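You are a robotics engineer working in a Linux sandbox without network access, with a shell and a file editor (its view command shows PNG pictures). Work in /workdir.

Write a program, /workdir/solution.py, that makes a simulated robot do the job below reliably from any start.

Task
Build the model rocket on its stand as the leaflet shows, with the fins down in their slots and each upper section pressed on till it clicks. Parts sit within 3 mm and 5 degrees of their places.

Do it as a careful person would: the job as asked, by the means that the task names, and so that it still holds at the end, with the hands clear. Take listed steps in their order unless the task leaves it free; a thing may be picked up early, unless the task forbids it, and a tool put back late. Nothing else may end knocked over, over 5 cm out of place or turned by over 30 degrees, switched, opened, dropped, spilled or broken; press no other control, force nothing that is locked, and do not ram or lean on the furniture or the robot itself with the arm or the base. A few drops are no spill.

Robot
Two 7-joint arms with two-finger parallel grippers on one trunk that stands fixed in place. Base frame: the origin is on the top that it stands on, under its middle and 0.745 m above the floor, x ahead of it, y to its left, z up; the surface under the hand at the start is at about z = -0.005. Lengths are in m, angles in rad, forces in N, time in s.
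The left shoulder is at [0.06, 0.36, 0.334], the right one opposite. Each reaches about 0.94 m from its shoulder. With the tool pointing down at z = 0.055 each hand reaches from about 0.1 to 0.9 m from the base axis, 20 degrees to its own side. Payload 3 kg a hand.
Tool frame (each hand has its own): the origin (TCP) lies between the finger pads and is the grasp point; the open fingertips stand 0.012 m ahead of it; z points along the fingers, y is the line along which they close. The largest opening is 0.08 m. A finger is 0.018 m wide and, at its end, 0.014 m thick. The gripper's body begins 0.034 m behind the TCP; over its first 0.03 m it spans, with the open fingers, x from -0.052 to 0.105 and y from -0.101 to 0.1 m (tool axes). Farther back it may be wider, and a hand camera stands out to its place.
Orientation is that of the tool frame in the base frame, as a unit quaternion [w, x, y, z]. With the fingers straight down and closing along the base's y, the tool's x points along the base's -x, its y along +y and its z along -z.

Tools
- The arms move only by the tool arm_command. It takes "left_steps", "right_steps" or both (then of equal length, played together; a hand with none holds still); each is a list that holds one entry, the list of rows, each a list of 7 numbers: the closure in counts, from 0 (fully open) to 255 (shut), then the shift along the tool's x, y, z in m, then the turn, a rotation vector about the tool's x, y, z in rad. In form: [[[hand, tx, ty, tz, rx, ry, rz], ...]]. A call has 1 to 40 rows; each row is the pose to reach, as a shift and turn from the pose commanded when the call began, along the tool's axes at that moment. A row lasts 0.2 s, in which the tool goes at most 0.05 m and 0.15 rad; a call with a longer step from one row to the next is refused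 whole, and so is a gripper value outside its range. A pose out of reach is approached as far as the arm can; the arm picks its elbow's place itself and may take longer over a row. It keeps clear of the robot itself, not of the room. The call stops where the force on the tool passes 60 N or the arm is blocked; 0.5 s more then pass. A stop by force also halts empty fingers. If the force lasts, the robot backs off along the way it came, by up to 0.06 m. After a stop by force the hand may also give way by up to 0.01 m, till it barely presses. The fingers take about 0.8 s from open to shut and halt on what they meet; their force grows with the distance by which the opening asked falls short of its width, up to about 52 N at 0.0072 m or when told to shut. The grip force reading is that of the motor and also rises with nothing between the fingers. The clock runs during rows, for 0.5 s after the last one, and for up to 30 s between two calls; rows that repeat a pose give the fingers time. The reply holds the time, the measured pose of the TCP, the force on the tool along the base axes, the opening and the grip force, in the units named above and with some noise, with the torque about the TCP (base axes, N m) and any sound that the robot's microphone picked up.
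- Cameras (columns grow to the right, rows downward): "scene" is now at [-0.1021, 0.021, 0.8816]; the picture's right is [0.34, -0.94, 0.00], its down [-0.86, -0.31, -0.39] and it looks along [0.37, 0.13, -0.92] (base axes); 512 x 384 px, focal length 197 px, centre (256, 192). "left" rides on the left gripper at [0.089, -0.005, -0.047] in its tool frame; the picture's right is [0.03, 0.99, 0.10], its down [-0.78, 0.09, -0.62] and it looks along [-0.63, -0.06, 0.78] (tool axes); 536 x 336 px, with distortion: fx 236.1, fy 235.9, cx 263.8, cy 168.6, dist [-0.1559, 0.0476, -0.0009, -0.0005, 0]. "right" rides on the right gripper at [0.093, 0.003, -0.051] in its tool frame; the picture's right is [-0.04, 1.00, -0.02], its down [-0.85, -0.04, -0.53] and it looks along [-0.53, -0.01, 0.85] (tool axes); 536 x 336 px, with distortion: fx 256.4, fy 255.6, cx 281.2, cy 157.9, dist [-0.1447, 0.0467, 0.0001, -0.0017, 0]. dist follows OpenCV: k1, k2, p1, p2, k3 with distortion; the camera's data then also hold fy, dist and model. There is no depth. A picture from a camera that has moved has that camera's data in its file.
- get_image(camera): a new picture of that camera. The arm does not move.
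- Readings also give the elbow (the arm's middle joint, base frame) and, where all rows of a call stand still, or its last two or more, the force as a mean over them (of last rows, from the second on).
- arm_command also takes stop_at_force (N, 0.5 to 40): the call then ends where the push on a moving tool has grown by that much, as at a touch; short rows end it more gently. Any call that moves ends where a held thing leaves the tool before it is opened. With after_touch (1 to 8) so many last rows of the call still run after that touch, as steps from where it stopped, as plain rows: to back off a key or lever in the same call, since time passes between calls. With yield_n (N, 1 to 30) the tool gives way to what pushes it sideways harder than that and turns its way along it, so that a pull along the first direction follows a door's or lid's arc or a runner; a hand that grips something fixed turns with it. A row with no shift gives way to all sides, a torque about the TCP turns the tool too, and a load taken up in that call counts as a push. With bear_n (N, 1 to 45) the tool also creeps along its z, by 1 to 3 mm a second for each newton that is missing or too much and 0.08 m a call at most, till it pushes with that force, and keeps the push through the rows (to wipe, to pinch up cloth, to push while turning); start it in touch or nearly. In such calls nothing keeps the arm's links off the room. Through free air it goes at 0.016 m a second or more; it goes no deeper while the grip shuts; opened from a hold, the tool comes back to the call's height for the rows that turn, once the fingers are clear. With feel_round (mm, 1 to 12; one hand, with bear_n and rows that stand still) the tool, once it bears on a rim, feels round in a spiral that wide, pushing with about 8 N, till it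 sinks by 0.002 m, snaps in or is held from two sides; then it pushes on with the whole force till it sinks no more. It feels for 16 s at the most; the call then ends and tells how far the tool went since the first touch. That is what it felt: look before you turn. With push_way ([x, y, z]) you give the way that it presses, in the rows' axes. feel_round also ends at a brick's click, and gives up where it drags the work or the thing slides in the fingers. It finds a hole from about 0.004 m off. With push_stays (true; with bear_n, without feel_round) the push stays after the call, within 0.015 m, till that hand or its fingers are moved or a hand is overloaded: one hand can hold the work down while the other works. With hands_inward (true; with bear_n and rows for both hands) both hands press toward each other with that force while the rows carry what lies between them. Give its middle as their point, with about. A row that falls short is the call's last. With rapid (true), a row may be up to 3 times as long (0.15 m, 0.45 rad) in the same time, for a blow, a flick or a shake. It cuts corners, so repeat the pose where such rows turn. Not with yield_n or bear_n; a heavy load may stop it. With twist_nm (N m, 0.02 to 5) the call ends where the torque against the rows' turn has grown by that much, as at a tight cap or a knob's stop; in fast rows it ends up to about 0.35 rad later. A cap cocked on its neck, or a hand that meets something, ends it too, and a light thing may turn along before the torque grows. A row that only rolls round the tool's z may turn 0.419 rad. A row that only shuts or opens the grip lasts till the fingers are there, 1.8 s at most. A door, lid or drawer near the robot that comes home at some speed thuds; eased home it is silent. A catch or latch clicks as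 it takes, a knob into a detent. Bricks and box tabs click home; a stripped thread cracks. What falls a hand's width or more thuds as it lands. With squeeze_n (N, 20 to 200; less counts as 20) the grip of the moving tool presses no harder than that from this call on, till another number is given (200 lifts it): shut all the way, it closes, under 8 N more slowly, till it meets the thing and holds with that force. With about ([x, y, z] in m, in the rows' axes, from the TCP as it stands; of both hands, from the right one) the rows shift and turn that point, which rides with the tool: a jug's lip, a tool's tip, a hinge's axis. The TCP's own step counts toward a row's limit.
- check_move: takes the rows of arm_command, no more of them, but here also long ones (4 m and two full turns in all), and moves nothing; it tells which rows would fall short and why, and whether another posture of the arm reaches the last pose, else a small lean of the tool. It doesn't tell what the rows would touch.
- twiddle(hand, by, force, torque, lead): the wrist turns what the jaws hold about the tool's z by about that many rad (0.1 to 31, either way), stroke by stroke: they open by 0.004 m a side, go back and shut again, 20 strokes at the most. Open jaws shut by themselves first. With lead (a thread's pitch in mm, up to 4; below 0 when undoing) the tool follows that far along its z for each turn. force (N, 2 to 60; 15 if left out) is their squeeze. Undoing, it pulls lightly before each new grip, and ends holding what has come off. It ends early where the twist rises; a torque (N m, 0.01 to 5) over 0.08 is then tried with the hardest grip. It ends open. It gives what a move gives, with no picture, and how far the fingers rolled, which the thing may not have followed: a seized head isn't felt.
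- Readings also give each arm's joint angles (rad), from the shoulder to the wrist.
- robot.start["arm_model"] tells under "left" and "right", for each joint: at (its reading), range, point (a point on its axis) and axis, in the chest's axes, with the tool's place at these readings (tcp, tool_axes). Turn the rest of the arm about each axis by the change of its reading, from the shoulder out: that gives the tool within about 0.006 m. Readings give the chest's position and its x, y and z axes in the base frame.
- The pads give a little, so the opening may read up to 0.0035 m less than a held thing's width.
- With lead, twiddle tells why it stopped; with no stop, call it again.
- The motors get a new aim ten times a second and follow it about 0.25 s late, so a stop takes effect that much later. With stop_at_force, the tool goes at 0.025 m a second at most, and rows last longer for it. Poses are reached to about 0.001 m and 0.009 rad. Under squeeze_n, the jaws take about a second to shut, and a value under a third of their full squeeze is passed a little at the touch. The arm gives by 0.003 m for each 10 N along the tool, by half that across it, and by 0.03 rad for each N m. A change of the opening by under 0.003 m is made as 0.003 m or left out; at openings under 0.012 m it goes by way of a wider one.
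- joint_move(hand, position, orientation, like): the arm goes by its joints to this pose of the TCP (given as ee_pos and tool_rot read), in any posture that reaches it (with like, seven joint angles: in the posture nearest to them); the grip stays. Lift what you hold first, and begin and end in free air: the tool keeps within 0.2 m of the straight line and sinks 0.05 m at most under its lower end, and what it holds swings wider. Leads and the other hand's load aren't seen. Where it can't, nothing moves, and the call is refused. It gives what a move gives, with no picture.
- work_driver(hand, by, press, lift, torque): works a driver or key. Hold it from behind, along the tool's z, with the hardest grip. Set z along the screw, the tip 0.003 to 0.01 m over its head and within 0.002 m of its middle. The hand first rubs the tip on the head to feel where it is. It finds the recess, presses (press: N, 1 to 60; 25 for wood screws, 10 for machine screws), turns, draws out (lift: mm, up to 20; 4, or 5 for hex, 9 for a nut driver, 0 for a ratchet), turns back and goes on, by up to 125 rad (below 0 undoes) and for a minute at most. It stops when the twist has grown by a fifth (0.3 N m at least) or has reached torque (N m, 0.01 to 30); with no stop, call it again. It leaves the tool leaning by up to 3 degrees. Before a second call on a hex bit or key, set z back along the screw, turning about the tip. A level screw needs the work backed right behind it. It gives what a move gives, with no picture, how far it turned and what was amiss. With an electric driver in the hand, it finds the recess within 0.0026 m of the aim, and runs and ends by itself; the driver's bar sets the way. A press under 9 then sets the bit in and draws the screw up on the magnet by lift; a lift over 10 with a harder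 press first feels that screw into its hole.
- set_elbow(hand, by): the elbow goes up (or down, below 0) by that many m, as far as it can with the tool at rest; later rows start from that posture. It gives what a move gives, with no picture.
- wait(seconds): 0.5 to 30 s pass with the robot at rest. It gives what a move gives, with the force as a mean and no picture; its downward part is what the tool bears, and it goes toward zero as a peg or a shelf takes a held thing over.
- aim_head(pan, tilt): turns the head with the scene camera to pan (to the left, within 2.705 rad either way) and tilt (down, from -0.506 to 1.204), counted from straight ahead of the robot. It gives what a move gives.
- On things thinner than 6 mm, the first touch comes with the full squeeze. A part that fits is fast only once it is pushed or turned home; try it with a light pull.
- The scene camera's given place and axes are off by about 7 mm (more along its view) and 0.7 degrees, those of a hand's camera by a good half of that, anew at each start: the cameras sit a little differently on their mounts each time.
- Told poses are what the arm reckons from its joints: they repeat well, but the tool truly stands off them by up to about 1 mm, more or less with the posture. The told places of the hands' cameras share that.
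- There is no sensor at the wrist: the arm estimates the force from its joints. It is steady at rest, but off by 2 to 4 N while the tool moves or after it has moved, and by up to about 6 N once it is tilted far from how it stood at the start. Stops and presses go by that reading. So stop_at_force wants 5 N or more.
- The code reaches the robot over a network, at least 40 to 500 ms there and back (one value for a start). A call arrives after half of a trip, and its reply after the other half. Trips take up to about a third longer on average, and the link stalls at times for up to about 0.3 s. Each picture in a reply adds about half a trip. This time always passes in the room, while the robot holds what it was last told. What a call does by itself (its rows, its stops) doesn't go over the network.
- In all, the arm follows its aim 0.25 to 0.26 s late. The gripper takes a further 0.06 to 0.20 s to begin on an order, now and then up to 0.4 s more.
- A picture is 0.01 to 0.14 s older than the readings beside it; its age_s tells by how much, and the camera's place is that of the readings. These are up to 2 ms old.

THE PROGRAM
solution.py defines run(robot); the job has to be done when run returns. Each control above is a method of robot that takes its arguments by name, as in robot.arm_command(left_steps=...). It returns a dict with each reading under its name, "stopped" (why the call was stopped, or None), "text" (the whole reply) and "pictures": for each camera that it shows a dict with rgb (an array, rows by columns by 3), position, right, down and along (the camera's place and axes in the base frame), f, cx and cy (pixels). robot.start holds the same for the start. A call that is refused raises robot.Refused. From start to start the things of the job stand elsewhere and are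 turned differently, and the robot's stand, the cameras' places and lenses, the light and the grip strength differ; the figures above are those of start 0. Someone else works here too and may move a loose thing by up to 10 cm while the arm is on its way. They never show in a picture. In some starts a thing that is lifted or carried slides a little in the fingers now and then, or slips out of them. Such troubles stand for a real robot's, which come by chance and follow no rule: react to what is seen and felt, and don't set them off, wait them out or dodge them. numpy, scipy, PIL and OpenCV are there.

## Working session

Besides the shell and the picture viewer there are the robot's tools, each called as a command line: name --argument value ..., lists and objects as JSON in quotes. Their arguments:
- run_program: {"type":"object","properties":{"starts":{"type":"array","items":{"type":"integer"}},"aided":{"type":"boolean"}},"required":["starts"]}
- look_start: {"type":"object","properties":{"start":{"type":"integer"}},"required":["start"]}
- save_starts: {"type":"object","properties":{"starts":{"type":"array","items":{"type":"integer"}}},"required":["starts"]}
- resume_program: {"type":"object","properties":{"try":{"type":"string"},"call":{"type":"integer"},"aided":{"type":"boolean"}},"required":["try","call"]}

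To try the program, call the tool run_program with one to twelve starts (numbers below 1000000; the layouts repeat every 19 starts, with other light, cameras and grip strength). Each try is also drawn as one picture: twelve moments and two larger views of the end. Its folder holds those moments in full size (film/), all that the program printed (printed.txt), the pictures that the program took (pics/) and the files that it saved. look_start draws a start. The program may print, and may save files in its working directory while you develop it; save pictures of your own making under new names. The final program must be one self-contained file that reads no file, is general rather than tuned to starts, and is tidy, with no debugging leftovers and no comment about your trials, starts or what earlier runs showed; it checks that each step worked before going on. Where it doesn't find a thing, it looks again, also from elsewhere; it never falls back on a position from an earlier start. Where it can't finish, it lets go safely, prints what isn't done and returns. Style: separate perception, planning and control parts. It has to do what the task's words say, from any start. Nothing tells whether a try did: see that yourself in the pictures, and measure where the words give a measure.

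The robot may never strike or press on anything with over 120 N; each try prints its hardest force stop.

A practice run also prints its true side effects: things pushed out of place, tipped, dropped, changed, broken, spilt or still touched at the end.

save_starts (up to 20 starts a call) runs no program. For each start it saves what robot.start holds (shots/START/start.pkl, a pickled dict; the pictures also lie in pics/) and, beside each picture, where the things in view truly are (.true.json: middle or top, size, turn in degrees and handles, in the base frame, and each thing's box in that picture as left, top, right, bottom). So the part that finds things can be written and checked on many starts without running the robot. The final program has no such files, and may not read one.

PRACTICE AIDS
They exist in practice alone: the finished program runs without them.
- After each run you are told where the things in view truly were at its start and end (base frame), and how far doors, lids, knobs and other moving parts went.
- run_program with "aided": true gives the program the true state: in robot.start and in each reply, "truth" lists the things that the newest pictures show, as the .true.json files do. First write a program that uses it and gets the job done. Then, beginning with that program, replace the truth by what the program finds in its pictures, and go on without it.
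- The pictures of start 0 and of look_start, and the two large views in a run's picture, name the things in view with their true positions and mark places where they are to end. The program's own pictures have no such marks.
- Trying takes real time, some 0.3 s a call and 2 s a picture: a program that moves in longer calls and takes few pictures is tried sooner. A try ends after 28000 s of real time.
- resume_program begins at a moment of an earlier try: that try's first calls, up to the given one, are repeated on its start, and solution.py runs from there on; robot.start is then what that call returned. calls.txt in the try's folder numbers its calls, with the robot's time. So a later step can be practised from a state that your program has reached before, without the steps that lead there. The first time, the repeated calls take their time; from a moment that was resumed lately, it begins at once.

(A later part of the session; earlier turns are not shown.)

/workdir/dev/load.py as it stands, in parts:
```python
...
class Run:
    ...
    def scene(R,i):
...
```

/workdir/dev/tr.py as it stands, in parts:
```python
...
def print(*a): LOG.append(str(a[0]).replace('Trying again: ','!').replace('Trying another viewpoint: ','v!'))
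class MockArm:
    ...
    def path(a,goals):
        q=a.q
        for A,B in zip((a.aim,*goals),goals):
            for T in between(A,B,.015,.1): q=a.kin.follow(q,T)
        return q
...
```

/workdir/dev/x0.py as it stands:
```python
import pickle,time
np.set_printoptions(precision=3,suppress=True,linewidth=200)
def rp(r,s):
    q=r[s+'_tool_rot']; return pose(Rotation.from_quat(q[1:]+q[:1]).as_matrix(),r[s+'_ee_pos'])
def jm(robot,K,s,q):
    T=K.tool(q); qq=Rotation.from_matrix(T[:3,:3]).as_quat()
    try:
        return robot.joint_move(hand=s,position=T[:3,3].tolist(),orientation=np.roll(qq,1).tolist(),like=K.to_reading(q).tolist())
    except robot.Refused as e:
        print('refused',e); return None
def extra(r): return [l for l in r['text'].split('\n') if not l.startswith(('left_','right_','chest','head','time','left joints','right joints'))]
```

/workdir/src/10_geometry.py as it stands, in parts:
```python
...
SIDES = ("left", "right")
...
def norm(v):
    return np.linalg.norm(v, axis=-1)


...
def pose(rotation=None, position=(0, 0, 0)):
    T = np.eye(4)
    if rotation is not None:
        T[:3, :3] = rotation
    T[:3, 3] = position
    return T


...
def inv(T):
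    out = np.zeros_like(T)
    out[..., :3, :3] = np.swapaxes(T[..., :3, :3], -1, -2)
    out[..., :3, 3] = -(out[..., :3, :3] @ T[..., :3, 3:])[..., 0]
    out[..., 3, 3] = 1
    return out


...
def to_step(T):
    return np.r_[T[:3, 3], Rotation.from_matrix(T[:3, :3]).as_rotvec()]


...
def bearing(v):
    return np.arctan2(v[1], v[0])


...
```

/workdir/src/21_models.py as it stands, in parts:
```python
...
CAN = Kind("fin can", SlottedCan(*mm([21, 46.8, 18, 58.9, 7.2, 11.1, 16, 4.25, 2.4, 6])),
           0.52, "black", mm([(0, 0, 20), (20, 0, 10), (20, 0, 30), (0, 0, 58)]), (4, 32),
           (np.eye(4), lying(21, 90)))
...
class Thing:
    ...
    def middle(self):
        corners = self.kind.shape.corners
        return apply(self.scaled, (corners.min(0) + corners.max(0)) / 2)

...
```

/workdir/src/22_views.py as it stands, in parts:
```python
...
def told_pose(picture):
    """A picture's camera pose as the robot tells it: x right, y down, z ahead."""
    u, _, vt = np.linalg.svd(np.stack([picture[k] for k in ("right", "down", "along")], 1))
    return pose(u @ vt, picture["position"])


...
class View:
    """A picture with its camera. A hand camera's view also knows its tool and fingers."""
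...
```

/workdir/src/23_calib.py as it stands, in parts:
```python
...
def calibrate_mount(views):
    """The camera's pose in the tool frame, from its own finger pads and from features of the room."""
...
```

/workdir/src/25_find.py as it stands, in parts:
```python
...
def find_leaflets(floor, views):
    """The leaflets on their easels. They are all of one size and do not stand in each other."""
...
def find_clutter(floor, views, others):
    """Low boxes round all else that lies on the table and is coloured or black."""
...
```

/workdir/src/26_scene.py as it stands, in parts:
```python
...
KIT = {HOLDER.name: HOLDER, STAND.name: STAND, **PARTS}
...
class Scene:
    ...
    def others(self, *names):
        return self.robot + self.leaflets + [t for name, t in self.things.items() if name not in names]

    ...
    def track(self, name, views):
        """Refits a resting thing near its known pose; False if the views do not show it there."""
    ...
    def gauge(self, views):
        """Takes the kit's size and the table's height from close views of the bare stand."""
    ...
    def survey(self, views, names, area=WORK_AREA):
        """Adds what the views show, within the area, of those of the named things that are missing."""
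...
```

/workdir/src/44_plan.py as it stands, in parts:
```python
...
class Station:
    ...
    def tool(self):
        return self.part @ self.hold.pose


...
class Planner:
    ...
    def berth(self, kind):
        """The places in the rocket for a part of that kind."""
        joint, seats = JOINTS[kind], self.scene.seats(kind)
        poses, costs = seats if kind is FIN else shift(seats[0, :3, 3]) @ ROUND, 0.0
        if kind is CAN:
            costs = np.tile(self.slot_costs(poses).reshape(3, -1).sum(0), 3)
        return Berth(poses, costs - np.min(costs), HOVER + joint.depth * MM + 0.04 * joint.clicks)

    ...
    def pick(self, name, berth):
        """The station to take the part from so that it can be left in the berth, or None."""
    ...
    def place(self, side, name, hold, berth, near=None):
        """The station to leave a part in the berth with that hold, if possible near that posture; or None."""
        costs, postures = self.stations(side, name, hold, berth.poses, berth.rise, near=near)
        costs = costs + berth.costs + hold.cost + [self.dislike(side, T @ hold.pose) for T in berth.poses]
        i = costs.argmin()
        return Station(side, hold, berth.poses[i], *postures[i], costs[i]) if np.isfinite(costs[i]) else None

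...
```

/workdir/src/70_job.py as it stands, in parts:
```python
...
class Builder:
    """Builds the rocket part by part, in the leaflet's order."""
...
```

```bash
cd /workdir && cat src/44_plan.py
```

```text
# ======================================================================================
# PLANNING: how to hold a part, where to take it from and where to leave it
# ======================================================================================

TICK = np.radians(10)
ROUND = turn("z", np.arange(36) * TICK)
FINGERTIP = 0.012   # the fingertips stand that far ahead of the tool's origin
STAND_OFF = 0.075   # the open hand comes and goes that far along its fingers
HOVER = 0.04        # a held part comes and goes that far above where it is free

# Where the left hand's camera looks over the table from, at which spot, and its roll.
SURVEY = (((0.5, 0.12, 0.58), (0.48, 0.1), 0), ((0.3, 0.04, 0.48), (0.22, 0.08), -1.57),
          ((0.42, 0.35, 0.58), (0.47, 0.3), 0.6), ((0.36, 0.6, 0.55), (0.36, 0.55), 0))


@dataclasses.dataclass(eq=False)
class Hold:
    """The tool's pose in the frame of a part, the part's width there and the opening to use."""

    pose: np.ndarray
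    width: float
    opening: float
    cost: float = 0.0
    by_edges: bool = False


@dataclasses.dataclass(eq=False)
class Berth:
    """Poses in which a part may be left, each with a cost, and from how far above it comes."""

    poses: np.ndarray
    costs: np.ndarray = 0.0
    rise: float = HOVER


@dataclasses.dataclass(eq=False)
class Station:
    """A hand holds a part at that pose; its postures at the stand-off and at the hover."""

    side: str
    hold: Hold
    part: np.ndarray
    back: np.ndarray
    high: np.ndarray
    cost: float = 0.0

    @property
    def tool(self):
        return self.part @ self.hold.pose


# For each kind: the best lean of the fingers from the part's downward axis in degrees, and places
# for the middle of the pads as (x, z, width) in mm, the best first.
GRIPS = {CAN: (0, [(0, 38, 42), (0, 24, 42)]),
         FIN: (8, [(24, 26, 4.1), (30, 21, 4.1)]),
         TUBE: (-65, [(0, 46, 42), (0, 26, 42), (0, 64, 42)]),
         BAY: (-65, [(0, 13, 42), (0, 50, 32)]),
         CONE: (-72, [(0, 14, 32), (0, 33, 31)])}


@functools.lru_cache(maxsize=20)
def holds(kind, size):
    """The ways to hold a part, the best first."""
    best_lean, places = GRIPS[kind]
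    body, found = solids_of(Thing(kind, np.eye(4), size)), []
    # How the tool lies at the pads' place: as usual; else the other way round, or by the fingertips.
    manners = [(shift(0, 0, -3 * MM), 0),
               (shift(0, 0, -3 * MM) @ turn("z", np.pi), 2.5) if kind is FIN else (shift(0, 0, -7.5 * MM), 1.5)]
    for (rank, (x, z, width)), change, (manner, extra) in itertools.product(
            enumerate(places), range(-180, 180, 10), manners):
        T = shift(mm([x, 0, z]) * size) @ turn("y", np.radians(180 + best_lean + change)) @ manner
        if all((solid.distance(carry(T, HAND_BALLS)) > HAND_BALLS[:, 3] + 2 * MM).all() for solid in body):
            foot_hidden = best_lean + change > 30
            cost, width = 0.7 * rank + min(abs(change) / 35, 2) + extra + 1.5 * foot_hidden, width * MM * size
            found += [Hold(T, width, width + 0.022, cost), Hold(T, width, width + 0.011, cost + 0.8)]
    return sorted(found, key=lambda hold: hold.cost)


@functools.lru_cache(maxsize=2)
def edge_holds(size):
    """The ways to hold a fin that lies flat, by two of its edges, that leave its faces to the other hand."""
    found = []
    for rest, (place, width, across, rank), side, lean in itertools.product(
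            FIN.rests[1:], (((5, 0, 20), 40, 0, 0), ((25.3, 0, 8), 50.7, 2, 1)), (1, -1), (0, .3, -.3, .6, -.6)):
        fin = at_rest(FIN, rest, size)
        lowest = frame(-UP, side * fin.pose[:3, across], (*fin.place(*place)[:2, 3], 0.0045))
        T = inv(fin.pose) @ lowest @ turn("y", lean) @ shift(0.008 * np.sign(lean), 0, -FINGERTIP)
        for room, extra in ((0.018, 0), (0.008, 0.8)):
            hold = Hold(T, width * MM * size, width * MM * size + room, rank + 2 * abs(lean) + extra, True)
            found += [dataclasses.replace(hold, cost=hold.cost + second.cost)
                      for second in second_holds(hold, size, 0.008)[:1]]
    return found


def second_holds(first, size, gap):
    """The holds on a fin, the best first, that keep the gap from the hand that has the first one."""
    return [second for second in holds(FIN, size)[:40] if hands_apart(first, second) > gap]


def pushing_holds(part):
    """The ways to push a part down: as it is carried or, far better, with the fingertips on a round part's top."""
    found = holds(part.kind, part.size)[:30]
    if part.kind is not FIN:
        radius, height = part.kind.shape.side[-1] * part.size
        leans = np.array((0, 0.12, 1.45, np.pi / 2) + (() if part.kind is CONE else (0.6, 0.9)))
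        found += [Hold(shift(0, 0, height + 0.017) @ turn("y", np.pi + lean) @ shift(0, 0, -3 * MM), 0.0,
                       max(0.0, 2 * radius - 0.018), abs(lean) + 3 * abs(np.sin(2 * lean)) - 12)
                  for lean in np.union1d(leans, -leans)]
    return found


def turning_holds(size):
    """The ways to hold the fin can by its spigot, with the lowest corners of the pads just over the fins."""
    return [Hold(shift(0, 0, (50 * size + 9 * np.cos(lean) + 9 * abs(np.sin(lean))) * MM) @ turn("y", np.pi + lean)
                 @ shift(0, 0, -3 * MM), 0.036 * size, 0.036 * size + 0.018, abs(lean))
            for lean in (0, -0.3, 0.3, -0.6, 0.6, -0.9)]


def end_holds(part):
    """The ways to hold a round part by its two ends, if the fingers open that wide."""
    length = np.ptp(part.kind.shape.corners[:, 2]) * part.size
    return [Hold(frame((1, 0, 0), (0, side, 0), (-0.007, 0, length / 2)), length, min(length + 0.02, 0.08))
            for side in (1, -1) if part.kind is not FIN and length < 0.074]


def hands_apart(first, second):
    """The gap between two open hands that have those holds on one part."""
    a, b = (np.c_[carry(hold.pose, hand_balls(hold.opening)), hand_balls(0)[:, 3]] for hold in (first, second))
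    return (cdist(a[:, :3], b[:, :3]) - a[:, 3:] - b[:, 3]).min()


def spin_in(part, hold):
    """How a part that is given in the tool frame is turned about its own axis against the hold."""
    return np.eye(4) if part.kind is FIN else inv(aligned(part.pose, inv(hold.pose))) @ part.pose


def between_pads(part, hold):
    """A part that is given in the tool frame, as it lies once the pads have centred it."""
    spin = spin_in(part, hold)
    slip = to_step(part.pose @ inv(spin) @ hold.pose) * [1, 0, 1, 0, 1, 0]
    return part.at(from_step(slip) @ inv(hold.pose) @ spin)


def spins(part):
    """The turns of a part about its axis, in degrees, that make no difference to a hand."""
    if part.kind is FIN:
        return np.zeros(1)
    if part.stands_round:
        return np.arange(0, 360, 10)
    downward = np.degrees(bearing(-part.pose[2]))
    return downward + np.add.outer([0, 180], np.arange(-20, 21, 5)).ravel()


def same_poses(part):
    return part.pose @ turn("z", np.radians(spins(part)))


def touch_points(part, way):
    """Where fingertips can move a fallen part along the way: on a flat fin, behind a part, or on one that rolls."""
    if part.kind is FIN and abs(part.pose[2, 1]) > 0.7:
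        return [part.place(x, 0, z)[:3, 3] + UP * 0.007 for x, z in ((20, 16), (14, 29), (37, 9), (14, 6))]
    ahead, extents = unit(way), part.corners - part.middle
    behind = part.middle + ahead * ((extents @ ahead).min() - 0.025) - UP * 0.004
    on_top = part.middle - ahead * 0.007 + UP * (extents[:, 2].max() + 0.003)
    rolls = part.kind is not FIN and not part.stands_round and abs(ahead @ part.pose[:3, 2]) < 0.3
    return [behind, on_top] if rolls else [behind]


def shortfall(value, wanted):
    return np.maximum(0, 1 - value / wanted) ** 2


def cheapest(stations):
    return min(filter(None, stations), key=lambda station: station.cost, default=None)


class Planner:
    """Chooses holds, postures and viewpoints for the scene as it is known."""

    AWKWARD = 3.0   # a fin that costs that much more than at the best is worth turning the can for

    def __init__(self, scene, kins):
        self.scene, self.kins = scene, kins
        self.failures = []     # stations at which something went wrong
        self.dead_spots = []   # places from which no hand could take the part
        self.trunk = trunk_solids([kin.shoulder for kin in kins.values()])

    def start_afresh(self):
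        self.failures, self.dead_spots = [], []

    def parking(self, side):
        mirror = self.kins[side].mirror
        return np.array([-1.5 * mirror, -0.25, 0, -1.9, 0, 1.65, 0.78 * mirror])

    def space(self, side, opening, without=None, load=None, other_arm=None):
        """The arm's free space; load is a part in the tool frame. By default the other arm is parked."""
        scene, mate = self.scene, other(side)
        things = [thing for name, thing in scene.things.items() if name != without]
        things += [thing for name, thing in scene.lost.items() if name == STAND.name]
        solids = sum((solids_of(thing) for thing in things + scene.leaflets + scene.clutter), self.trunk)
        other_arm = other_arm or arm_obstacle(self.kins[mate], self.parking(mate))
        hand = np.vstack([hand_balls(opening)] + ([load_balls(load)] if load else []))
        return Space(self.kins[side], solids, other_arm, scene.floor, scene.yard, hand)

    def wary(self, space):
        """That space, less the room that the rocket may take if somebody shifts it."""
        rocket, space = {**self.scene.lost, **self.scene.things}.get(STAND.name), copy.copy(space)
        if rocket:
            space.solids = space.solids + [Solid(rocket.pose, (0, 0, np.ptp(rocket.corners[:, 2])), 0.12)]
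        return space

    def over_table(self, points, margin, top):
        """The planes round the room up to that height over what is known to be table, and over the points."""
        scene = self.scene
        ground = np.vstack([points] + [thing.middle for thing in scene.others() + list(scene.lost.values())]) * [1, 1, 0]
        posts = np.vstack(box((-margin, margin), (-margin, margin), (-1, top)))
        return ConvexHull((np.maximum(ground, [0.07, -9, 0])[:, None] + posts).reshape(-1, 3)).equations

    def fenced(self, space, ends):
        """That space for a load on its way between two postures: low, and over the table."""
        space, tcps = copy.copy(space), space.kin.tool(ends)[:, :3, 3]
        space.fence = self.over_table(tcps, 0.05, tcps[:, 2].max() + 0.12)
        return space

    def survey_postures(self, side, mount):
        """For each shot of the survey, the postures that take it."""
        kin, flip = self.kins[side], -self.kins[side].mirror
        for eye, target, roll in SURVEY[::flip]:
            eye, target = np.array([eye, (*target, 0)]) * [1, flip, 1]
            camera = frame(target - eye, heading(flip * roll + np.pi / 2), eye)
            yield kin.postures((camera @ inv(mount))[None], 60, 0.15)[0]

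    def lookouts(self, side, mount, target, distance, suits, loaded):
        """Postures from which the hand's camera sees the target past any load, along a way that suits."""
        cameras, aside = [], turn("y", [-0.45, 0.45] if loaded else [0])
        for slope, angle in itertools.product((0.75, 1.0, 1.25), np.arange(12) * np.pi / 6):
            way = heading(angle) * np.cos(slope) + UP * np.sin(slope)
            eye = target + way * distance
            if suits(way) and self.scene.open_to(target, eye):
                cameras.append(frame(-way, heading(angle - np.pi / 2), eye) @ aside)
        return self.kins[side].postures(np.reshape(cameras, (-1, 4, 4)) @ inv(mount), 24, 0.25)[0]

    def stations(self, side, name, hold, poses, rise, other_arm=None, near=None):
        """For each pose of the part, the cost to take or leave it there, and the two postures for that."""
        kin, space = self.kins[side], self.space(side, hold.opening, name, other_arm=other_arm)
        costs, postures = np.full(len(poses), np.inf), np.zeros((len(poses), 2, 7))
        height = space.table_clearance(poses @ hold.pose)
        chosen = np.flatnonzero(height > 1.2 * MM)
        tools = poses[chosen] @ hold.pose
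        legs = np.array([[tools @ shift(0, 0, -STAND_OFF * share), raised(tools, rise * share)]
                         for share in (0, 0.3, 0.6, 1)])
        room = space.hand_clearance(legs, table=False).min((0, 1))
        free = room > 1.5 * MM
        if not free.any():
            return costs, postures
        q, index = kin.postures(tools[free], 28 if len(poses) > 12 else 50, 0.12)
        index = np.flatnonzero(free)[index]
        ends = kin.follow(np.array([q, q]), legs[-1][:, index], 3)
        slack = np.minimum(kin.slack(q), kin.slack(ends).min(0))
        sweep = (norm(ends - q) / [[STAND_OFF], [rise]]).max(0)
        cost = (4 * shortfall(slack, 0.6) + 0.15 * np.maximum(sweep - 3, 0) + 2 * shortfall(room[index], 0.012)
                + shortfall(height[chosen[index]], 0.005) + 0.05 * np.sum(q[:, [2, 4]] ** 2, 1))
        cost += 0 if near is None else 0.4 * norm(q - near)
        order = [i for i in np.lexsort((cost, index)) if slack[i] > 0.1 and sweep[i] < 11]
        order = [i for n, i in enumerate(order) if n < 10 or index[order[n - 10]] != index[i]]
        gaps = space.link_clearance(np.vstack([q[order], *ends[:, order]])).reshape(3, -1).min(0)
        for i, gap in zip(order, gaps):
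            total, j = cost[i] + 2 * shortfall(gap, 0.03), chosen[index[i]]
            if gap > 0 and total < costs[j]:
                costs[j], postures[j] = total, ends[:, i]
        return costs, postures

    def taking(self, side, name, hold):
        return self.stations(side, name, hold, same_poses(self.scene.things[name]), HOVER + 0.02)

    def leaving(self, side, name, hold, berth):
        return self.stations(side, name, hold, berth.poses, berth.rise)

    def berth(self, kind):
        """The places in the rocket for a part of that kind."""
        joint, seats = JOINTS[kind], self.scene.seats(kind)
        poses, costs = seats if kind is FIN else shift(seats[0, :3, 3]) @ ROUND, 0.0
        if kind is CAN:
            costs = np.tile(self.slot_costs(poses).reshape(3, -1).sum(0), 3)
        return Berth(poses, costs - np.min(costs), HOVER + joint.depth * MM + 0.04 * joint.clicks)

    def slot_costs(self, can_poses):
        """For poses of the can, how much harder than at the best it is to bring a fin to its first slot."""
        size, joint = self.scene.size, JOINTS[FIN]
        seats = can_poses @ shift(mm(joint.seat) * size)
        fins = [name for name in self.scene.loose(FIN) if name in self.scene.things]
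        costs = np.full(len(seats), 20.0)
        for hold, side in itertools.product(holds(FIN, size)[:20], SIDES):
            base = hold.cost + min([self.taking(side, name, hold)[0][0] for name in fins] + [6])
            worth = costs > base + 0.7
            if worth.any():
                later = self.stations(side, STAND.name, hold, seats[worth], HOVER + joint.depth * MM)[0]
                costs[worth] = np.minimum(costs[worth], base + later)
        costs -= costs.min()
        return np.minimum(costs, self.AWKWARD + 0.15 * (costs - self.AWKWARD))

    def can_turn(self):
        """If every free slot is awkward, a station at the fitted can and motions that turn it; else None."""
        can = self.scene.base(FIN)
        costs = self.slot_costs(can.pose @ ROUND)
        slots = [round(bearing(can.local(seat[:3, 3])) / TICK) for seat in self.scene.seats(FIN)]
        costs = np.array([np.roll(costs, -slot) for slot in slots])
        angles = wrap(np.arange(len(ROUND)) * TICK)
        angle = angles[(2 * costs.min(0) + costs.sum(0) + 0.5 * abs(angles)).argmin()]
        if costs[:, 0].min() < self.AWKWARD or not angle:
            return None
        motions = self.swing(angle)
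        strokes = dict(stroke for hold, side in itertools.product(turning_holds(can.size), SIDES)
                       for stroke in self.strokes(side, hold, can.pose @ ROUND, motions))
        return (cheapest(strokes), strokes[cheapest(strokes)]) if strokes else None

    def swing(self, angle):
        """Motions that turn the can by the angle; first they ease the stand away from what a fin would strike."""
        rocket, space = self.scene.rocket, self.space("left", 0, STAND.name)
        axis = shift(rocket.pose[:3, 3])
        turns = axis @ turn("z", np.linspace(0, angle, round(abs(angle) / TICK) + 1)) @ inv(axis)
        swept, ways = carry(turns, rocket.corners).reshape(-1, 3), lattice([0.015, 0.015, 0], 0.005)
        gaps = space.ball_clearance(swept + ways[:, None], np.zeros(len(swept)), False)
        return shift(ways[(np.minimum(gaps, -0.004) - 0.3 * norm(ways)).argmax()]) @ turns

    def strokes(self, side, hold, poses, motions):
        """The best stations at the can, each with those of the motions after which the hand can still leave."""
        kin, space = self.kins[side], self.space(side, hold.opening, STAND.name)
        costs, postures = self.stations(side, None, hold, poses, HOVER)
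        for i in np.flatnonzero(costs < min(costs.min() + 3, 99)):
            tools = motions @ poses[i] @ hold.pose
            q = space.run(postures[i, 1], tools, 2 * MM, 0.15)
            exits = kin.follow(q, raised(tools[:len(q)], HOVER), 3)
            count = np.flatnonzero(space.clearance(exits) > 2 * MM).max(initial=0) + 1
            if count > 1:
                cost = hold.cost + costs[i] + 0.7 * (len(motions) - count) + self.dislike(side, tools[0])
                yield Station(side, hold, poses[i], *postures[i], cost), motions[:count]

    def pick(self, name, berth):
        """The station to take the part from so that it can be left in the berth, or None."""
        part, best, best_cost = self.scene.things[name], None, np.inf
        for hold, side in itertools.product(holds(part.kind, part.size), SIDES):
            base = hold.cost + self.penalty(side, hold)
            if base + 0.3 > best_cost:
                continue
            costs, postures = self.taking(side, name, hold)
            if base + costs.min() < best_cost:
                later = self.leaving(side, name, hold, berth)[0]
                costs = base + costs + [(later + np.roll(berth.costs, round(spin / 10))).min()
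                                        for spin in spins(part)]
                i = costs.argmin()
                if costs[i] < best_cost:
                    best, best_cost = Station(side, hold, same_poses(part)[i], *postures[i], costs[i]), costs[i]
        return best

    def penalty(self, side, hold):
        """What a choice costs for being like those that have failed."""
        return sum(1 + 3 * np.exp(-norm(to_step(inv(hold.pose) @ failed.hold.pose) * np.repeat([50, 2], 3)))
                   for failed in self.failures if failed.side == side)

    def place(self, side, name, hold, berth, near=None):
        """The station to leave a part in the berth with that hold, if possible near that posture; or None."""
        costs, postures = self.stations(side, name, hold, berth.poses, berth.rise, near=near)
        costs = costs + berth.costs + hold.cost + [self.dislike(side, T @ hold.pose) for T in berth.poses]
        i = costs.argmin()
        return Station(side, hold, berth.poses[i], *postures[i], costs[i]) if np.isfinite(costs[i]) else None

    def dislike(self, side, tool):
        """What a tool pose costs for being near those that have failed."""
        return sum(6 * np.exp(-norm(to_step(inv(tool) @ failed.tool) * np.repeat([20, 2], 3)))
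                   for failed in self.failures if failed.side == side)

    def visit(self, name, choice):
        """The station at the part, where it is, with one of the holds; or None."""
        berth = Berth(same_poses(self.scene.things[name]))
        return cheapest(self.place(side, name, hold, berth) for hold, side in itertools.product(choice, SIDES))

    def exchange(self, side, name, hold, berth):
        """Stations in mid-air at which the hand gives its fin to the other, which is to bring it to the berth."""
        mate, kin = other(side), self.kins[side]
        turns = Rotation.create_group("I").as_matrix()
        poses = np.array([pose(R, (x, 0, 0.4)) for R in turns for x in (0.33, 0.45)])
        costs, postures = self.stations(side, name, hold, poses, HOVER)
        seconds = second_holds(hold, self.scene.size, 0.006)
        for second in sorted(seconds[:16], key=lambda second: second.cost + self.penalty(mate, second)
                             + min(self.leaving(mate, name, second, berth)[0].min(), 8)):
            totals = costs + self.stations(mate, name, second, poses, HOVER)[0]
            for i in np.argsort(totals)[:min(5, np.isfinite(totals).sum())]:
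                giver = arm_obstacle(kin, kin.follow(postures[i, 1], poses[i] @ hold.pose), hold.width)
                cost, ends = self.stations(mate, name, second, poses[i:i + 1], 0.001, giver)
                if np.isfinite(cost[0]):
                    return Station(side, hold, poses[i], *postures[i]), Station(mate, second, poses[i], *ends[0])
        return None

    def openness(self, name, points):
        """How good places for the part the points are: with room all round and near the middle of the yard."""
        scene, points = self.scene, points * [1, 1, 0] + UP * (self.scene.floor + 0.02)
        solids = self.space("left", 0, name).solids
        low, high = (np.min([solid.distance(points + UP * up) for solid in solids], 0) for up in (0, 0.08))
        beyond = (np.c_[points, np.ones(len(points))] @ self.over_table(points[:0], 0.03, 1).T).max(1).clip(0)
        return np.minimum(low, 0.08) + np.minimum(high, 0.13) - 0.15 * norm(points[:, :2] - scene.yard.mean(0)) - 3 * beyond

    def table_poses(self, name, parts, near):
        """Poses like those of the parts just over a few free places; those in one row are the same to a hand."""
        scene = self.scene
        grid = level_grid(scene.yard + [[-0.08], [0.08]], scene.floor + 0.003, 0.02).reshape(-1, 3)
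        grid = grid[self.space("left", 0, name).ball_clearance(grid[:, None] + UP * 0.02, np.array([0.06]), False) > 0]
        spots = thin_out(grid, self.openness(name, grid) - 0.1 * norm(grid - near), 0.1)[:4]
        poses = [shift(spot) @ yaw @ shift(-part.middle * [1, 1, 0]) @ part.pose
                 for part in parts for spot in spots for yaw in ROUND[::3]]
        return np.reshape(poses, (-1, 1, 4, 4)) @ (ROUND[:1] if name in FINS else ROUND[::18])

    def refuge(self, name, part, hold, near):
        """A berth on the table for a held part: at rest if possible, else under fingers that point down."""
        hanging = part.at(turn("y", np.pi) @ part.pose @ inv(spin_in(part, hold)))
        hanging = hanging.at(raised(hanging.pose, max(FINGERTIP, -hanging.corners[:, 2].min())))
        resting = [at_rest(part.kind, rest, part.size) for rest in part.kind.rests]
        poses = self.table_poses(name, resting + [hanging], near).reshape(-1, 4, 4)
        return Berth(poses, np.repeat([0] * len(resting) + [20], len(poses) // (len(resting) + 1)))

    def stopover(self, name, rest, berth):
        """A berth on the table where the part can be left in that rest, and brought on to the given one; or None."""
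        part = self.scene.things[name]
        poses = self.table_poses(name, [at_rest(part.kind, rest, part.size)], part.middle)
        costs, limit = np.full((2, len(poses)), np.inf), np.inf
        for hold, side in itertools.product(holds(part.kind, part.size), SIDES):
            if hold.cost > limit or not len(poses):
                break
            ends = np.array([self.taking(side, name, hold)[0].min() + self.penalty(side, hold),
                             self.leaving(side, name, hold, berth)[0].min()]) + hold.cost
            if (ends < np.median(costs, 1)).any():
                there = self.leaving(side, name, hold, Berth(poses.reshape(-1, 4, 4)))[0]
                costs = np.minimum(costs, ends[:, None] + there.reshape(len(poses), -1).min(1))
                if np.isfinite(costs.sum(0).min()):
                    limit = min(limit, hold.cost + 0.7)
        return Berth(poses[costs.sum(0).argmin()]) if np.isfinite(limit) else None

    def ways_out(self, name):
        """Short level ways along which the part can move without pushing anything else, the best first."""
        part, space = self.scene.things[name], self.space("left", 0, name)
        ways = np.vstack([length * ROUND[::2, :3, 0] for length in (0.04, 0.08, 0.13)])
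        swept = part.corners + (np.linspace(0, 1, 14)[:, None, None] * ways)[:, :, None]
        gaps = space.ball_clearance(swept, np.zeros(len(part.corners)), False)
        ways = ways[gaps.min(0) > np.minimum(gaps[0], 0) - 0.003]
        stale = np.exp(-(cdist(part.middle + ways, self.dead_spots) / 0.04) ** 2).sum(1)
        return ways[np.argsort(0.1 * stale - self.openness(name, part.middle + ways))]

    def nudge(self, name):
        """A station from which a hand can tow or push a fallen part toward the open, and its way; or None."""
        part = self.scene.things[name]
        self.dead_spots.append(part.middle)
        towing = self.steepest(name, end_holds(part), part.pose @ ROUND)
        pointing = functools.lru_cache(maxsize=None)(self.pointing)
        for way in self.ways_out(name):
            pushing = (station for tips in touch_points(part, way) for station in pointing(tuple(tips)))
            for station in itertools.chain(towing, pushing):
                tools = [station.tool] + between(station.tool, shift(way) @ station.tool, 0.01, 1)
                space = self.space(station.side, station.hold.opening, name)
                if len(space.run(station.back, tools, MM, 0.1)) == len(tools):
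                    return station, way
        return None

    def pointing(self, tips):
        """Stations at which the tips of shut fingers are at that point."""
        leans = np.vstack([turn("y", np.pi + np.arange(-3, 4) * 0.35), turn("x", np.pi + np.array([-0.3, 0.3]))])
        poses = shift(tips) @ (ROUND[::2, None] @ leans).reshape(-1, 4, 4)
        return self.steepest(None, [Hold(shift(0, 0, -FINGERTIP), 0.0, 0.0)], poses)

    def steepest(self, name, choice, poses):
        """The best stations with one of the holds at one of the poses; the steeper the fingers, the better."""
        found = []
        for hold, side in itertools.product(choice, SIDES):
            costs, postures = self.stations(side, name, hold, poses, MM)
            costs += [self.dislike(side, tool) + 5 * (1 + tool[2, 2]) for tool in poses @ hold.pose]
            found += [Station(side, hold, poses[i], *postures[i], costs[i]) for i in np.flatnonzero(costs < np.inf)]
        return sorted(found, key=lambda station: station.cost)[:20]
```

```bash
cd /workdir && cat dev/load.py dev/trace.py; sed -n 1,80p src/22_views.py; tail -8 runs/032_start62/calls.txt
```

```text
import sys,glob,pickle,time,os
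for f in sorted(glob.glob('/workdir/src/*.py')): exec(compile(open(f).read(),f,'exec'))
exec(open('/workdir/dev/x0.py').read())
SETS=sorted(glob.glob('/workdir/runs/00[79]_*/data.pkl'))
def tile(view,pts,centre,w,out=400,gamma=0.8,cols=None):
    c=np.round(centre); im=cv2.getRectSubPix(view.rgb,(w|1,w|1),(float(c[0]),float(c[1]))); k=out/(w|1)
    im=cv2.resize(im,(out,out),interpolation=cv2.INTER_CUBIC); im=(255*(im/255)**gamma).astype(np.uint8)
    for i,p in enumerate(pts):
        v=(p-c+(w|1)/2)*k
        if 0<=v[0]<out-1 and 0<=v[1]<out-1: im[int(v[1]-.5):int(v[1]-.5)+2,int(v[0]-.5):int(v[0]-.5)+2]=(0,255,0) if cols is None else cols[i]
    return im
def sheet(tiles,n,name='/workdir/v/a.png'):
    tiles=list(tiles)
    while len(tiles)%n: tiles.append(tiles[0]*0)
    cv2.imwrite(name,np.vstack([np.hstack(tiles[i:i+n]) for i in range(0,len(tiles),n)])[:,:,::-1])
def dataset(f,tags=None,own=False):
    st=int(f.split('start')[1].split('/')[0]); d=pickle.load(open(f,'rb')); cal=pickle.load(open('/workdir/dev/cal.pkl','rb'))[st]; V=[]
    for e in d:
        if e['side']=='scene': v=View(e['pic'])
        else: v=View(e['pic'],rp(e['read'],e['side']),0.08); v.place(v.told@from_step(cal['cam'][e['side']]))
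        v.tag=e['tag']; v.truth=e['truth']
        if tags is None or e['tag'] in tags: V.append(v)
    K=dict(stand=STAND,can=CAN,fin=FIN,tube=TUBE,bay=BAY,cone=CONE,holder=HOLDER)
    return st,V,[Thing(K[k],T@np.diag([1/norm(T[:3,0])]*3+[1]),norm(T[:3,0])) for k,T in cal['objs']],cal
KINDS={k.name:k for k in (STAND,CAN,FIN,TUBE,BAY,CONE,HOLDER,LEAFLET)}
def und(d):
    t=d and Thing(KINDS[d[0]],d[1],d[2])
    for k,T in d[3] if d and len(d)>3 else []: t=t.joined(Thing(KINDS[k],T,d[2]))
    return t
class Run:
    def __init__(R,name):
        R.name=name; f=open(f'/workdir/runs/{name}/log.pkl','rb'); R.d=pickle.load(f); R.old=isinstance(R.d,dict)
        if not R.old:
            f.seek(0); R.d=collections.defaultdict(list)
            try:
                while True: k,e=pickle.load(f); R.d[k].append(e)
            except EOFError: pass
            for e in R.d['log']:
                for j,T in zip(e['views'],e.get('poses',[])): R.d['views'][j]['pose']=T
        R.log=R.d['log']
    def view(R,i):
        e=R.d['views'][i]; v=View(dict(e['pic'],rgb=cv2.imdecode(e['pic']['rgb'],1)),e['tool'],e['opening']); v.place(e['pose']); v.truth=e.get('truth'); return v
    def views(R,i):
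        e=R.log[i]; V=[R.view(j) for j in e['views']]
        for v,s in zip(V,e['screens']): v.screens+=[und(t) for t in s]
        return V
    def scene(R,i):
        e=R.log[i]; S=Scene([(.06,.36,.334),(.06,-.36,.334)]); S.floor,S.size,S.built=e['floor'],e['size'],list(e['built'])
        S.things={n:und(t) for n,t in e['things'].items()}; S.leaflets=[und(t) for t in e['leaflets']]; S.lost={n:und(t) for n,t in e.get('lost',{}).items()}
        S.clutter=[Thing(Kind('clutter',Blocks([box(*zip(c.min(0),c.max(0)))],1.0,[])),T) for c,T in e.get('clutter',[])]
        if e['what'] in('track','gauge'): S.things[e['name']]=und(e['before'])
        if R.old and 'stand' in S.things:
            B,S.built=[n for n in S.built if n!='stand'],[]
            for n in B:
                if n in S.things: S.build_in(n)
        return S
# development-only logging
import traceback
TILES=[]; EVENTS=[]; NOW={'t':0,'n':0,'log':0,'views':0,'sheets':0}
_print=print
def say(*a):
    with open('say.txt','a') as f: _print('%6.1f'%NOW.get('t',0),*a,file=f)
def print(*a): EVENTS.append('%.0f '%NOW.get('t',0)+' '.join(map(str,a))); say('>>>',*a)
def wrapm(cls,name):
    def deco(f):
        old=getattr(cls,name); setattr(cls,name,lambda self,*a,**k: f(old,self,*a,**k))
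    return deco
def store(kind,item):
    with open('log.pkl','ab') as f: pickle.dump((kind,item),f)
def mmv(v): return (np.asarray(v)*1000).round(1).tolist()
def dump(t): return (t.kind.name,t.pose,t.size)+(([(m.kind.name,m.pose) for m in t.members[1:]],) if len(t.members)>1 else ())
def flush_tiles():
    if TILES: sheet(TILES,6,'fit%d.jpg'%NOW['sheets']); NOW['sheets']+=1; TILES.clear()
def addtile(th,views,others,label):
    for v in views[-1:]:
        p=Trace(v,th,others).pixels; c=v.project(th.corners).clip([0,0],v.size)
        im=tile(v,p[::2],(c.min(0)+c.max(0))/2,int(np.ptp(c,axis=0).max()+50),300,.7)
        cv2.putText(im,'%d %s'%(NOW['log'],label),(2,14),0,.45,(255,255,0),1); TILES.append(im)
    if len(TILES)>=24: flush_tiles()
def record(what,scene,name,views,before,after,**more):
    store('log',dict(what=what,name=name,views=[v.number for v in views],screens=[[dump(t) for t in v.screens[1:]] for v in views],before=before and dump(before),after=after and dump(after),things={n:dump(t) for n,t in scene.things.items()},lost={n:dump(t) for n,t in scene.lost.items()},built=list(scene.built),floor=scene.floor,size=scene.size,leaflets=[dump(t) for t in scene.leaflets],clutter=[(t.kind.shape.corners,t.pose) for t in scene.clutter],t=NOW['t'],**more)); NOW['log']+=1
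@wrapm(Body,'__init__')
def _(old,self,robot):
    old(self,robot); NOW['body']=self
@wrapm(Arm,'note')
def _(old,self,r):
    NOW['t']=r['time_s']; NOW['n']+=1; out=old(self,r); NOW['grip']=max(NOW.get('grip',0),self.load and float(self.reading('grasp_force')) or 0)
    x=[l[:200] for l in extra(r) if 'changed by as much' not in l and 'stops so far' not in l and not l.startswith('truth')]
    if x: say('   reply',NOW['n'],x)
    if any('heard' in l and 'snap' not in l for l in x): EVENTS.append('%.0f %s'%(NOW['t'],[l for l in x if 'heard' in l]))
    return out
@wrapm(Arm,'reaches')
def _(old,self,*g):
    NOW['n']+=1; t=self.robot.check_move(**self.steps(g))['text']
    if 'fall short' in t: say('   check',t[:250])
    return 'fall short' not in t
@wrapm(Arm,'hop')
def _(old,self,q):
    q0=self.q; jm=self.robot.joint_move
    class R:
        Refused=self.robot.Refused
        def joint_move(**k):
            try: return jm(**k)
            except R.Refused as e: say('   why',str(e)[:300]); raise
        wait=self.robot.wait
    robot,self.robot=self.robot,R
    try: out=old(self,q)
    finally: self.robot=robot
    store('hops',(self.side,q0,q,self.q,out,NOW['t'],NOW['body'].arms[other(self.side)].q))
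    if not out: say('   REFUSED hop',self.side,self.q,q); EVENTS.append('%.0f refused'%NOW['t'])
    elif abs(self.q-q).max()>.3: say('   hop dev',self.side,self.q,q)
    return out
@wrapm(Arm,'look')
def _(old,self):
    real=self.robot; got={}
    class R:
        wait=real.wait
        def get_image(**k): got.update(real.get_image(**k)); NOW['n']+=1; return got
    self.robot=R
    try: v=old(self)
    finally: self.robot=real
    v.number=NOW['views']; NOW['views']+=1
    store('views',dict(pic=dict(v.picture,rgb=cv2.imencode('.png',v.rgb)[1]),tool=v.tool,pose=v.pose,opening=v.opening,truth=got.get('truth'),t=NOW['t'],side=self.side))
    for t in got.get('truth') or []:
        if t['name']=='rocket stand':
            if 'stand' in NOW and norm(np.subtract(t['centre'],NOW['stand']))>.002: say('   TRUE stand moved',NOW['stand'],t['centre']); EVENTS.append('%.0f TRUE stand moved %s'%(NOW['t'],mmv(np.subtract(t['centre'],NOW['stand']))))
            NOW['stand']=t['centre']
    return v
@wrapm(Scene,'track')
def _(old,self,name,views):
    b=self.things[name]; out=old(self,name,views); a=self.things[name]; o=self.others(name)
    say('track',NOW['log'],name,out,mmv(a.middle-b.middle),np.degrees(to_step(a.pose@inv(b.pose))[3:]).round(1).tolist(),'clar %.2f'%clarity(a,views,o),'pts',[len(Trace(v,a,o).points) for v in views])
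    addtile(a,views,o,'track '+name); record('track',self,name,views,b,a); return out
@wrapm(Scene,'gauge')
def _(old,self,views):
    b=(self.floor,self.size); t=self.things['stand']; old(self,views); say('gauge',np.round(b,4),'->','%.4f %.4f'%(self.floor,self.size),self.things['stand'].middle); record('gauge',self,'stand',views,t,self.things['stand'])
@wrapm(Scene,'survey')
def _(old,self,views,names,*a):
    b=set(self.things); record('survey',self,None,views,None,None,names=list(names),area=a,poses=[v.pose for v in views]); old(self,views,names,*a); say('survey',NOW['log']-1,len(views),{n:t.middle.round(3).tolist() for n,t in self.things.items() if n not in b},'missing',[n for n in names if n not in self.things])
@wrapm(Scene,'on_rocket')
def _(old,self,name,views):
    out=old(self,name,views); o=self.others(name,'stand')
    say('on_rocket',NOW['log'],name,out and ('like %.2f'%likeness(out,views,o+self.rocket.members*(out.kind is FIN),100),mmv((out.pose-self.seat(out.kind,out.pose,self.base(out.kind,views)))[:3,3])))
    addtile(out if out else self.things[name],views,o,'seat '+name); record('on_rocket',self,name,views,None,out); return out
@wrapm(GripFit,'solve')
def _(old,self):
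    a,slid=old(self); view=self.view; w=a.at(view.tool@a.pose); o=self.others; part=self.former.at(inv(view.tool)@self.former.pose)
    say('in_hand',NOW['log'],part.kind.name,'SLID' if slid else '',mmv((a.pose-part.pose)[:3,3]),np.degrees(to_step(a.pose@inv(part.pose))[3:]).round(1).tolist(),'clar %.2f'%clarity(w,[view],o),'w',view.opening)
    if slid and (abs(to_step(a.pose@inv(part.pose)))>[.003]*3+[.05]*3).any(): EVENTS.append('%.0f slid %s %s'%(NOW['t'],part.kind.name,mmv(to_step(a.pose@inv(part.pose))[[0,2,4]])))
    addtile(w,[view],o,'hand'); record('in_hand',NOW['body'].scene,part.kind.name,[view],part,a); return a,slid
@wrapm(Builder,'step')
def _(old,self,kind,*a):
    say('=== STEP call',NOW['n'],kind.name); return old(self,kind,*a)
@wrapm(Handler,'reach')
def _(old,self,name,s):
    say('--- reach call',NOW['n'],name,s.side,'lean %.0f hold %.1f cost %.1f'%(np.degrees(np.arctan2(-s.hold.pose[0,2],-s.hold.pose[2,2])),s.hold.cost,s.cost),'edges' if s.hold.by_edges else ''); return old(self,name,s)
for _n in ('put_down','hand_over','push_home','turn_can','nudge'):
    @wrapm(Handler,_n)
    def _(old,self,*a):
        say('---',old.__name__,'call',NOW['n']); EVENTS.append('%.0f %s'%(NOW['t'],old.__name__)); return old(self,*a)
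@wrapm(Joiner,'miss_in_touch')
def _(old,self):
    b=self.offset(self.arm.tool); m=old(self); NOW['pecks']=NOW.get('pecks',0)+1; say('  peck',mmv(b),'seen',mmv(self.offset(self.arm.tool)),'miss',mmv(m@self.mouth[:3,:3])); return m
@wrapm(Joiner,'enter')
def _(old,self):
    NOW['pecks']=0
    try: old(self); say('  entered',mmv(self.offset(self.arm.tool)@self.mouth[:3,:3]))
    finally: NOW.setdefault('P',[]).append(NOW['pecks'])
@wrapm(Joiner,'lower')
def _(old,self):
    old(self); say('  lowered',mmv(self.offset(self.arm.tool)+UP*self.depth))
@wrapm(Arm,'move')
def _(old,self,*g,**k):
    out=old(self,*g,**k)
    if not out and k.get('stop_at_force') not in (6,11): say('   stop',k,mmv((self.tool-g[-1])[:3,3]),self.force)
    return out
_run=run
def run(robot):
    t=time.process_time()
    try: _run(robot)
    except Exception: EVENTS.append(traceback.format_exc()[-900:]); say(traceback.format_exc())
    flush_tiles()
    import resource
    _print('t %.0f cpu %.0f calls %d pics %d pecks %s grip %.0f'%(NOW['t'],time.process_time()-t,NOW['n'],NOW['views'],NOW.get('P'),NOW.get('grip',0))); _print('\n'.join(EVENTS if len(EVENTS)<16 else EVENTS[:11]+['...']+EVENTS[-4:]))
# ======================================================================================
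# PERCEPTION: pictures, and the edges of a shape in them
# ======================================================================================

def told_pose(picture):
    """A picture's camera pose as the robot tells it: x right, y down, z ahead."""
    u, _, vt = np.linalg.svd(np.stack([picture[k] for k in ("right", "down", "along")], 1))
    return pose(u @ vt, picture["position"])


def pick(image, pixels):
    """The image's values at (column, row) positions of any array shape."""
    flat = pixels.reshape(-1, 2).astype(np.float32)
    grid = np.zeros((len(flat) // 512 + 1, 512, 2), np.float32)
    grid.reshape(-1, 2)[:len(flat)] = flat
    values = cv2.remap(image, grid, None, cv2.INTER_LINEAR, borderMode=cv2.BORDER_REPLICATE)
    return values.reshape((-1,) + image.shape[2:])[:len(flat)].reshape(pixels.shape[:-1] + image.shape[2:])


def grain_of(tones):
    """Each pixel's edge direction as a vector of the doubled angle, up to 1 long."""
    gx, gy = (cv2.Sobel(tones, cv2.CV_32F, i, 1 - i) / 8 for i in (1, 0))
    xx, yy, xy = (gx * gx).sum(2), (gy * gy).sum(2), (gx * gy).sum(2)
    field = np.dstack([xx - yy, 2 * xy]) / (xx + yy + 16)[..., None]
    return np.pad(cv2.GaussianBlur(field, (0, 0), 0.7)[1:-1, 1:-1], ((1, 1), (1, 1), (0, 0)))


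class View:
    """A picture with its camera. A hand camera's view also knows its tool and fingers."""

    # Brightness and two colour differences; colour counts more, as shadows have none.
    CHANNELS = np.array([[0.33, 0.34, 0.33], [0.9, -0.9, 0], [-0.4, -0.4, 0.8]], np.float32)

    def __init__(self, picture, tool=None, opening=0.0):
        self.picture, self.rgb = picture, np.ascontiguousarray(picture["rgb"])
        self.size = np.array(self.rgb.shape[1::-1])
        self.focal = np.array([picture["f"], picture.get("fy", picture["f"])], float)
        self.centre = np.array([picture["cx"], picture["cy"]], float) - 0.5
        self.dist = np.array(picture.get("dist", np.zeros(5)), float)
        self.tool, self.opening = tool, opening
        self.told = told_pose(picture)
        self.place(self.told)
        self.smooth = cv2.GaussianBlur(self.rgb.astype(np.float32), (0, 0), 0.7)
        self.tones = self.smooth @ self.CHANNELS.T
        self.screens = [] if tool is None else [Thing(fingers(round(opening / MM)), tool)]

    def grain(self):
        return grain_of(self.tones)

    def colours(self):
        """A mask for each colour name, judged against the grey of the table."""
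        top = self.smooth.max(2)
        plain = (self.smooth.min(2) > 0.7 * top) & (top > 60) & (top < 240)
        grey = np.median(self.smooth[plain][::7], 0) if plain.any() else np.float32(128)
        hue, purity, light = cv2.split(cv2.cvtColor(self.smooth / grey, cv2.COLOR_RGB2HSV))
        masks = {"red": ((hue < 22) | (hue > 338)) & (purity > 0.28) & (light > 0.2),
                 "wood": (hue > 22) & (hue < 90) & (purity > 0.13) & (light > 0.4),
                 "blue": (hue > 195) & (hue < 245) & (purity > 0.22) & (light > 0.2),
                 "black": light < 0.5,
                 "any": (purity > 0.35) & (light > 0.4)}
        return {name: mask.astype(np.float32) for name, mask in masks.items()}

    def place(self, T):
        self.pose, self.to_camera, self.eye = T, inv(T), T[:3, 3]

    def pixels(self, local):
        """Where points given in the camera's frame show."""
        k1, k2, p1, p2, k3 = self.dist.tolist()
        depth = np.maximum(local[..., 2], 1e-4)
        x, y = local[..., 0] / depth, local[..., 1] / depth
        r2 = np.minimum(x * x + y * y, 4.0)
        radial = 1 + r2 * (k1 + r2 * (k2 + r2 * k3))
        bent = [x * radial + 2 * p1 * x * y + p2 * (r2 + 2 * x * x),
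                y * radial + p1 * (r2 + 2 * y * y) + 2 * p2 * x * y]
        return np.stack(bent, -1) * self.focal + self.centre

    def project(self, points):
        return self.pixels(apply(self.to_camera, points))
53 108.9 s get_image
54 110.4 s wait
55 110.7 s get_image
56 112.1 s wait
57 112.4 s get_image
58 131.5 s joint_move
59 134.8 s joint_move
60 137.8 s joint_move
```

save_starts --starts '[62,60]'

```text
shots/62: start.pkl, pics/000_scene.true.json, pics/000_right.true.json, pics/000_left.true.json
shots/60: start.pkl, pics/000_scene.true.json, pics/000_right.true.json, pics/000_left.true.json
```

```bash
cd /workdir && cat > dev/rp.py <<'EOF'
# replay the first survey from an unaided run's pictures: rp.py RUN START
exec(open('/workdir/dev/load.py').read())
import json
name,st=sys.argv[1],sys.argv[2]
class Rb: start=pickle.load(open(f'/workdir/shots/{st}/start.pkl','rb'))
B=Builder(Rb); body=B.body; scene=body.scene
V=[]
for f in sorted(glob.glob(f'/workdir/runs/{name}/pics/*.json')):
    n,side=os.path.basename(f)[:-5].split('_')
    if n=='000': continue
    pic=json.load(open(f)); pic['rgb']=cv2.imread(f[:-5]+'.png')[:,:,::-1]
    arm=body.arms[side]; tool=told_pose(pic)@inv(arm.told_mount); v=View(pic,tool,0.08); v.side=side; v.n=n
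    if V and V[-1].side==side and norm((V[-1].tool-tool)[:3,3])<.005: V.pop()
    V.append(v)
print([(v.n,v.side) for v in V])
first=V[:10]
for side,arm in body.arms.items():
    vs=[v for v in first if v.side==side]; arm.mount=calibrate_mount(vs); print(side,to_step(inv(arm.told_mount)@arm.mount).round(4))
    for v in V:
        if v.side==side: v.place(v.tool@arm.mount)
views=[v for s in SIDES for v in first if v.side==s]
scene.leaflets=find_leaflets(scene.floor,views); scene.survey(views,KIT); scene.clutter=find_clutter(scene.floor,views,scene.others())
def show():
    for n,t in scene.things.items(): print(n,t.middle.round(3),round(t.size,3),t.pose[:3,2].round(2))
    print('leaf',[(t.middle.round(3),round(np.degrees(bearing(t.pose[:3,0])))) for t in scene.leaflets]); print('clut',[(t.middle.round(3),np.ptp(t.corners,axis=0).round(3)) for t in scene.clutter]); print(scene.floor,scene.size)
show()
st3=V[10:13]; print(scene.track('stand',st3)); scene.gauge(st3); show()
EOF
export OMP_NUM_THREADS=1 OPENBLAS_NUM_THREADS=1; time python3 -i dev/rp.py 032_start62 62 <<'EOF'
b=B.planner.berth(CAN); print(B.planner.pick('fin can',b))
EOF
```

```text
[('003', 'left'), ('007', 'right'), ('012', 'left'), ('016', 'left'), ('024', 'left'), ('028', 'left'), ('033', 'right'), ('041', 'right'), ('045', 'right'), ('049', 'right'), ('059', 'left'), ('062', 'left'), ('071', 'left')]
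left [ 0.     0.    -0.004 -0.003 -0.004 -0.002]
right [-0.     0.003 -0.002  0.    -0.    -0.01 ]
fin holder [ 0.363 -0.149 -0.001] 0.989 [ 0. -0.  1.]
stand [ 0.147 -0.121  0.026] 0.977 [-0.  0.  1.]
fin 1 [ 0.353 -0.1    0.018] 0.977 [-0. -0.  1.]
fin 2 [ 0.362 -0.15   0.018] 0.977 [-0. -0.  1.]
fin 3 [ 0.371 -0.198  0.017] 0.977 [ 0. -0.  1.]
body tube [0.184 0.039 0.01 ] 0.977 [-0.71 -0.71  0.  ]
nose cone [0.363 0.091 0.004] 0.977 [-0.48 -0.88 -0.07]
payload bay [ 0.416 -0.001  0.01 ] 0.977 [-0.65  0.74 -0.17]
fin can [0.018 0.031 0.022] 0.977 [-0. -0.  1.]
leaf [(array([0.488, 0.323, 0.12 ]), 109), (array([ 0.612, -0.096,  0.119]), -77), (array([ 0.673, -0.536,  0.121]), -78), (array([ 0.767, -0.972,  0.123]), 102)]
clut [(array([0.709, 0.372, 0.006]), array([0.044, 0.044, 0.03 ])), (array([0.28 , 0.21 , 0.006]), array([0.02, 0.02, 0.03])), (array([0.271, 0.204, 0.006]), array([0.026, 0.026, 0.03 ])), (array([0.282, 0.209, 0.006]), array([0.057, 0.059, 0.03 ])), (array([-0.074, -0.168,  0.006]), array([0.018, 0.054, 0.03 ])), (array([ 0.471, -0.526,  0.006]), array([0.029, 0.029, 0.03 ])), (array([ 0.352, -0.537,  0.006]), array([0.134, 0.134, 0.03 ])), (array([ 0.35 , -0.54 ,  0.006]), array([0.157, 0.157, 0.03 ])), (array([ 0.025, -0.631,  0.006]), array([0.037, 0.094, 0.03 ])), (array([ 0.454, -0.825,  0.006]), array([0.018, 0.036, 0.03 ])), (array([ 0.376, -0.84 ,  0.006]), array([0.03, 0.03, 0.03])), (array([ 0.472, -0.894,  0.006]), array([0.018, 0.018, 0.03 ])), (array([ 0.4  , -0.894,  0.006]), array([0.03 , 0.018, 0.03 ]))]
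-0.009033478287948222 0.9771215713095585
True
fin holder [ 0.363 -0.149 -0.001] 0.989 [ 0. -0.  1.]
stand [ 0.146 -0.122  0.026] 0.974 [-0.  0.  1.]
fin 1 [ 0.353 -0.1    0.018] 0.974 [-0. -0.  1.]
fin 2 [ 0.362 -0.15   0.018] 0.974 [-0. -0.  1.]
fin 3 [ 0.371 -0.198  0.017] 0.974 [ 0. -0.  1.]
body tube [0.184 0.039 0.01 ] 0.974 [-0.71 -0.71  0.  ]
nose cone [0.363 0.091 0.003] 0.974 [-0.48 -0.88 -0.07]
payload bay [ 0.416 -0.001  0.01 ] 0.974 [-0.65  0.74 -0.17]
fin can [0.018 0.031 0.021] 0.974 [-0. -0.  1.]
leaf [(array([0.488, 0.323, 0.12 ]), 109), (array([ 0.612, -0.096,  0.119]), -77), (array([ 0.673, -0.536,  0.121]), -78), (array([ 0.767, -0.972,  0.123]), 102)]
clut [(array([0.709, 0.372, 0.006]), array([0.044, 0.044, 0.03 ])), (array([0.28 , 0.21 , 0.006]), array([0.02, 0.02, 0.03])), (array([0.271, 0.204, 0.006]), array([0.026, 0.026, 0.03 ])), (array([0.282, 0.209, 0.006]), array([0.057, 0.059, 0.03 ])), (array([-0.074, -0.168,  0.006]), array([0.018, 0.054, 0.03 ])), (array([ 0.471, -0.526,  0.006]), array([0.029, 0.029, 0.03 ])), (array([ 0.352, -0.537,  0.006]), array([0.134, 0.134, 0.03 ])), (array([ 0.35 , -0.54 ,  0.006]), array([0.157, 0.157, 0.03 ])), (array([ 0.025, -0.631,  0.006]), array([0.037, 0.094, 0.03 ])), (array([ 0.454, -0.825,  0.006]), array([0.018, 0.036, 0.03 ])), (array([ 0.376, -0.84 ,  0.006]), array([0.03, 0.03, 0.03])), (array([ 0.472, -0.894,  0.006]), array([0.018, 0.018, 0.03 ])), (array([ 0.4  , -0.894,  0.006]), array([0.03 , 0.018, 0.03 ]))]
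-0.009206358098902086 0.9736409603407227
None>>> >>> 

real	0m32.083s
user	0m32.347s
sys	0m1.167s
```

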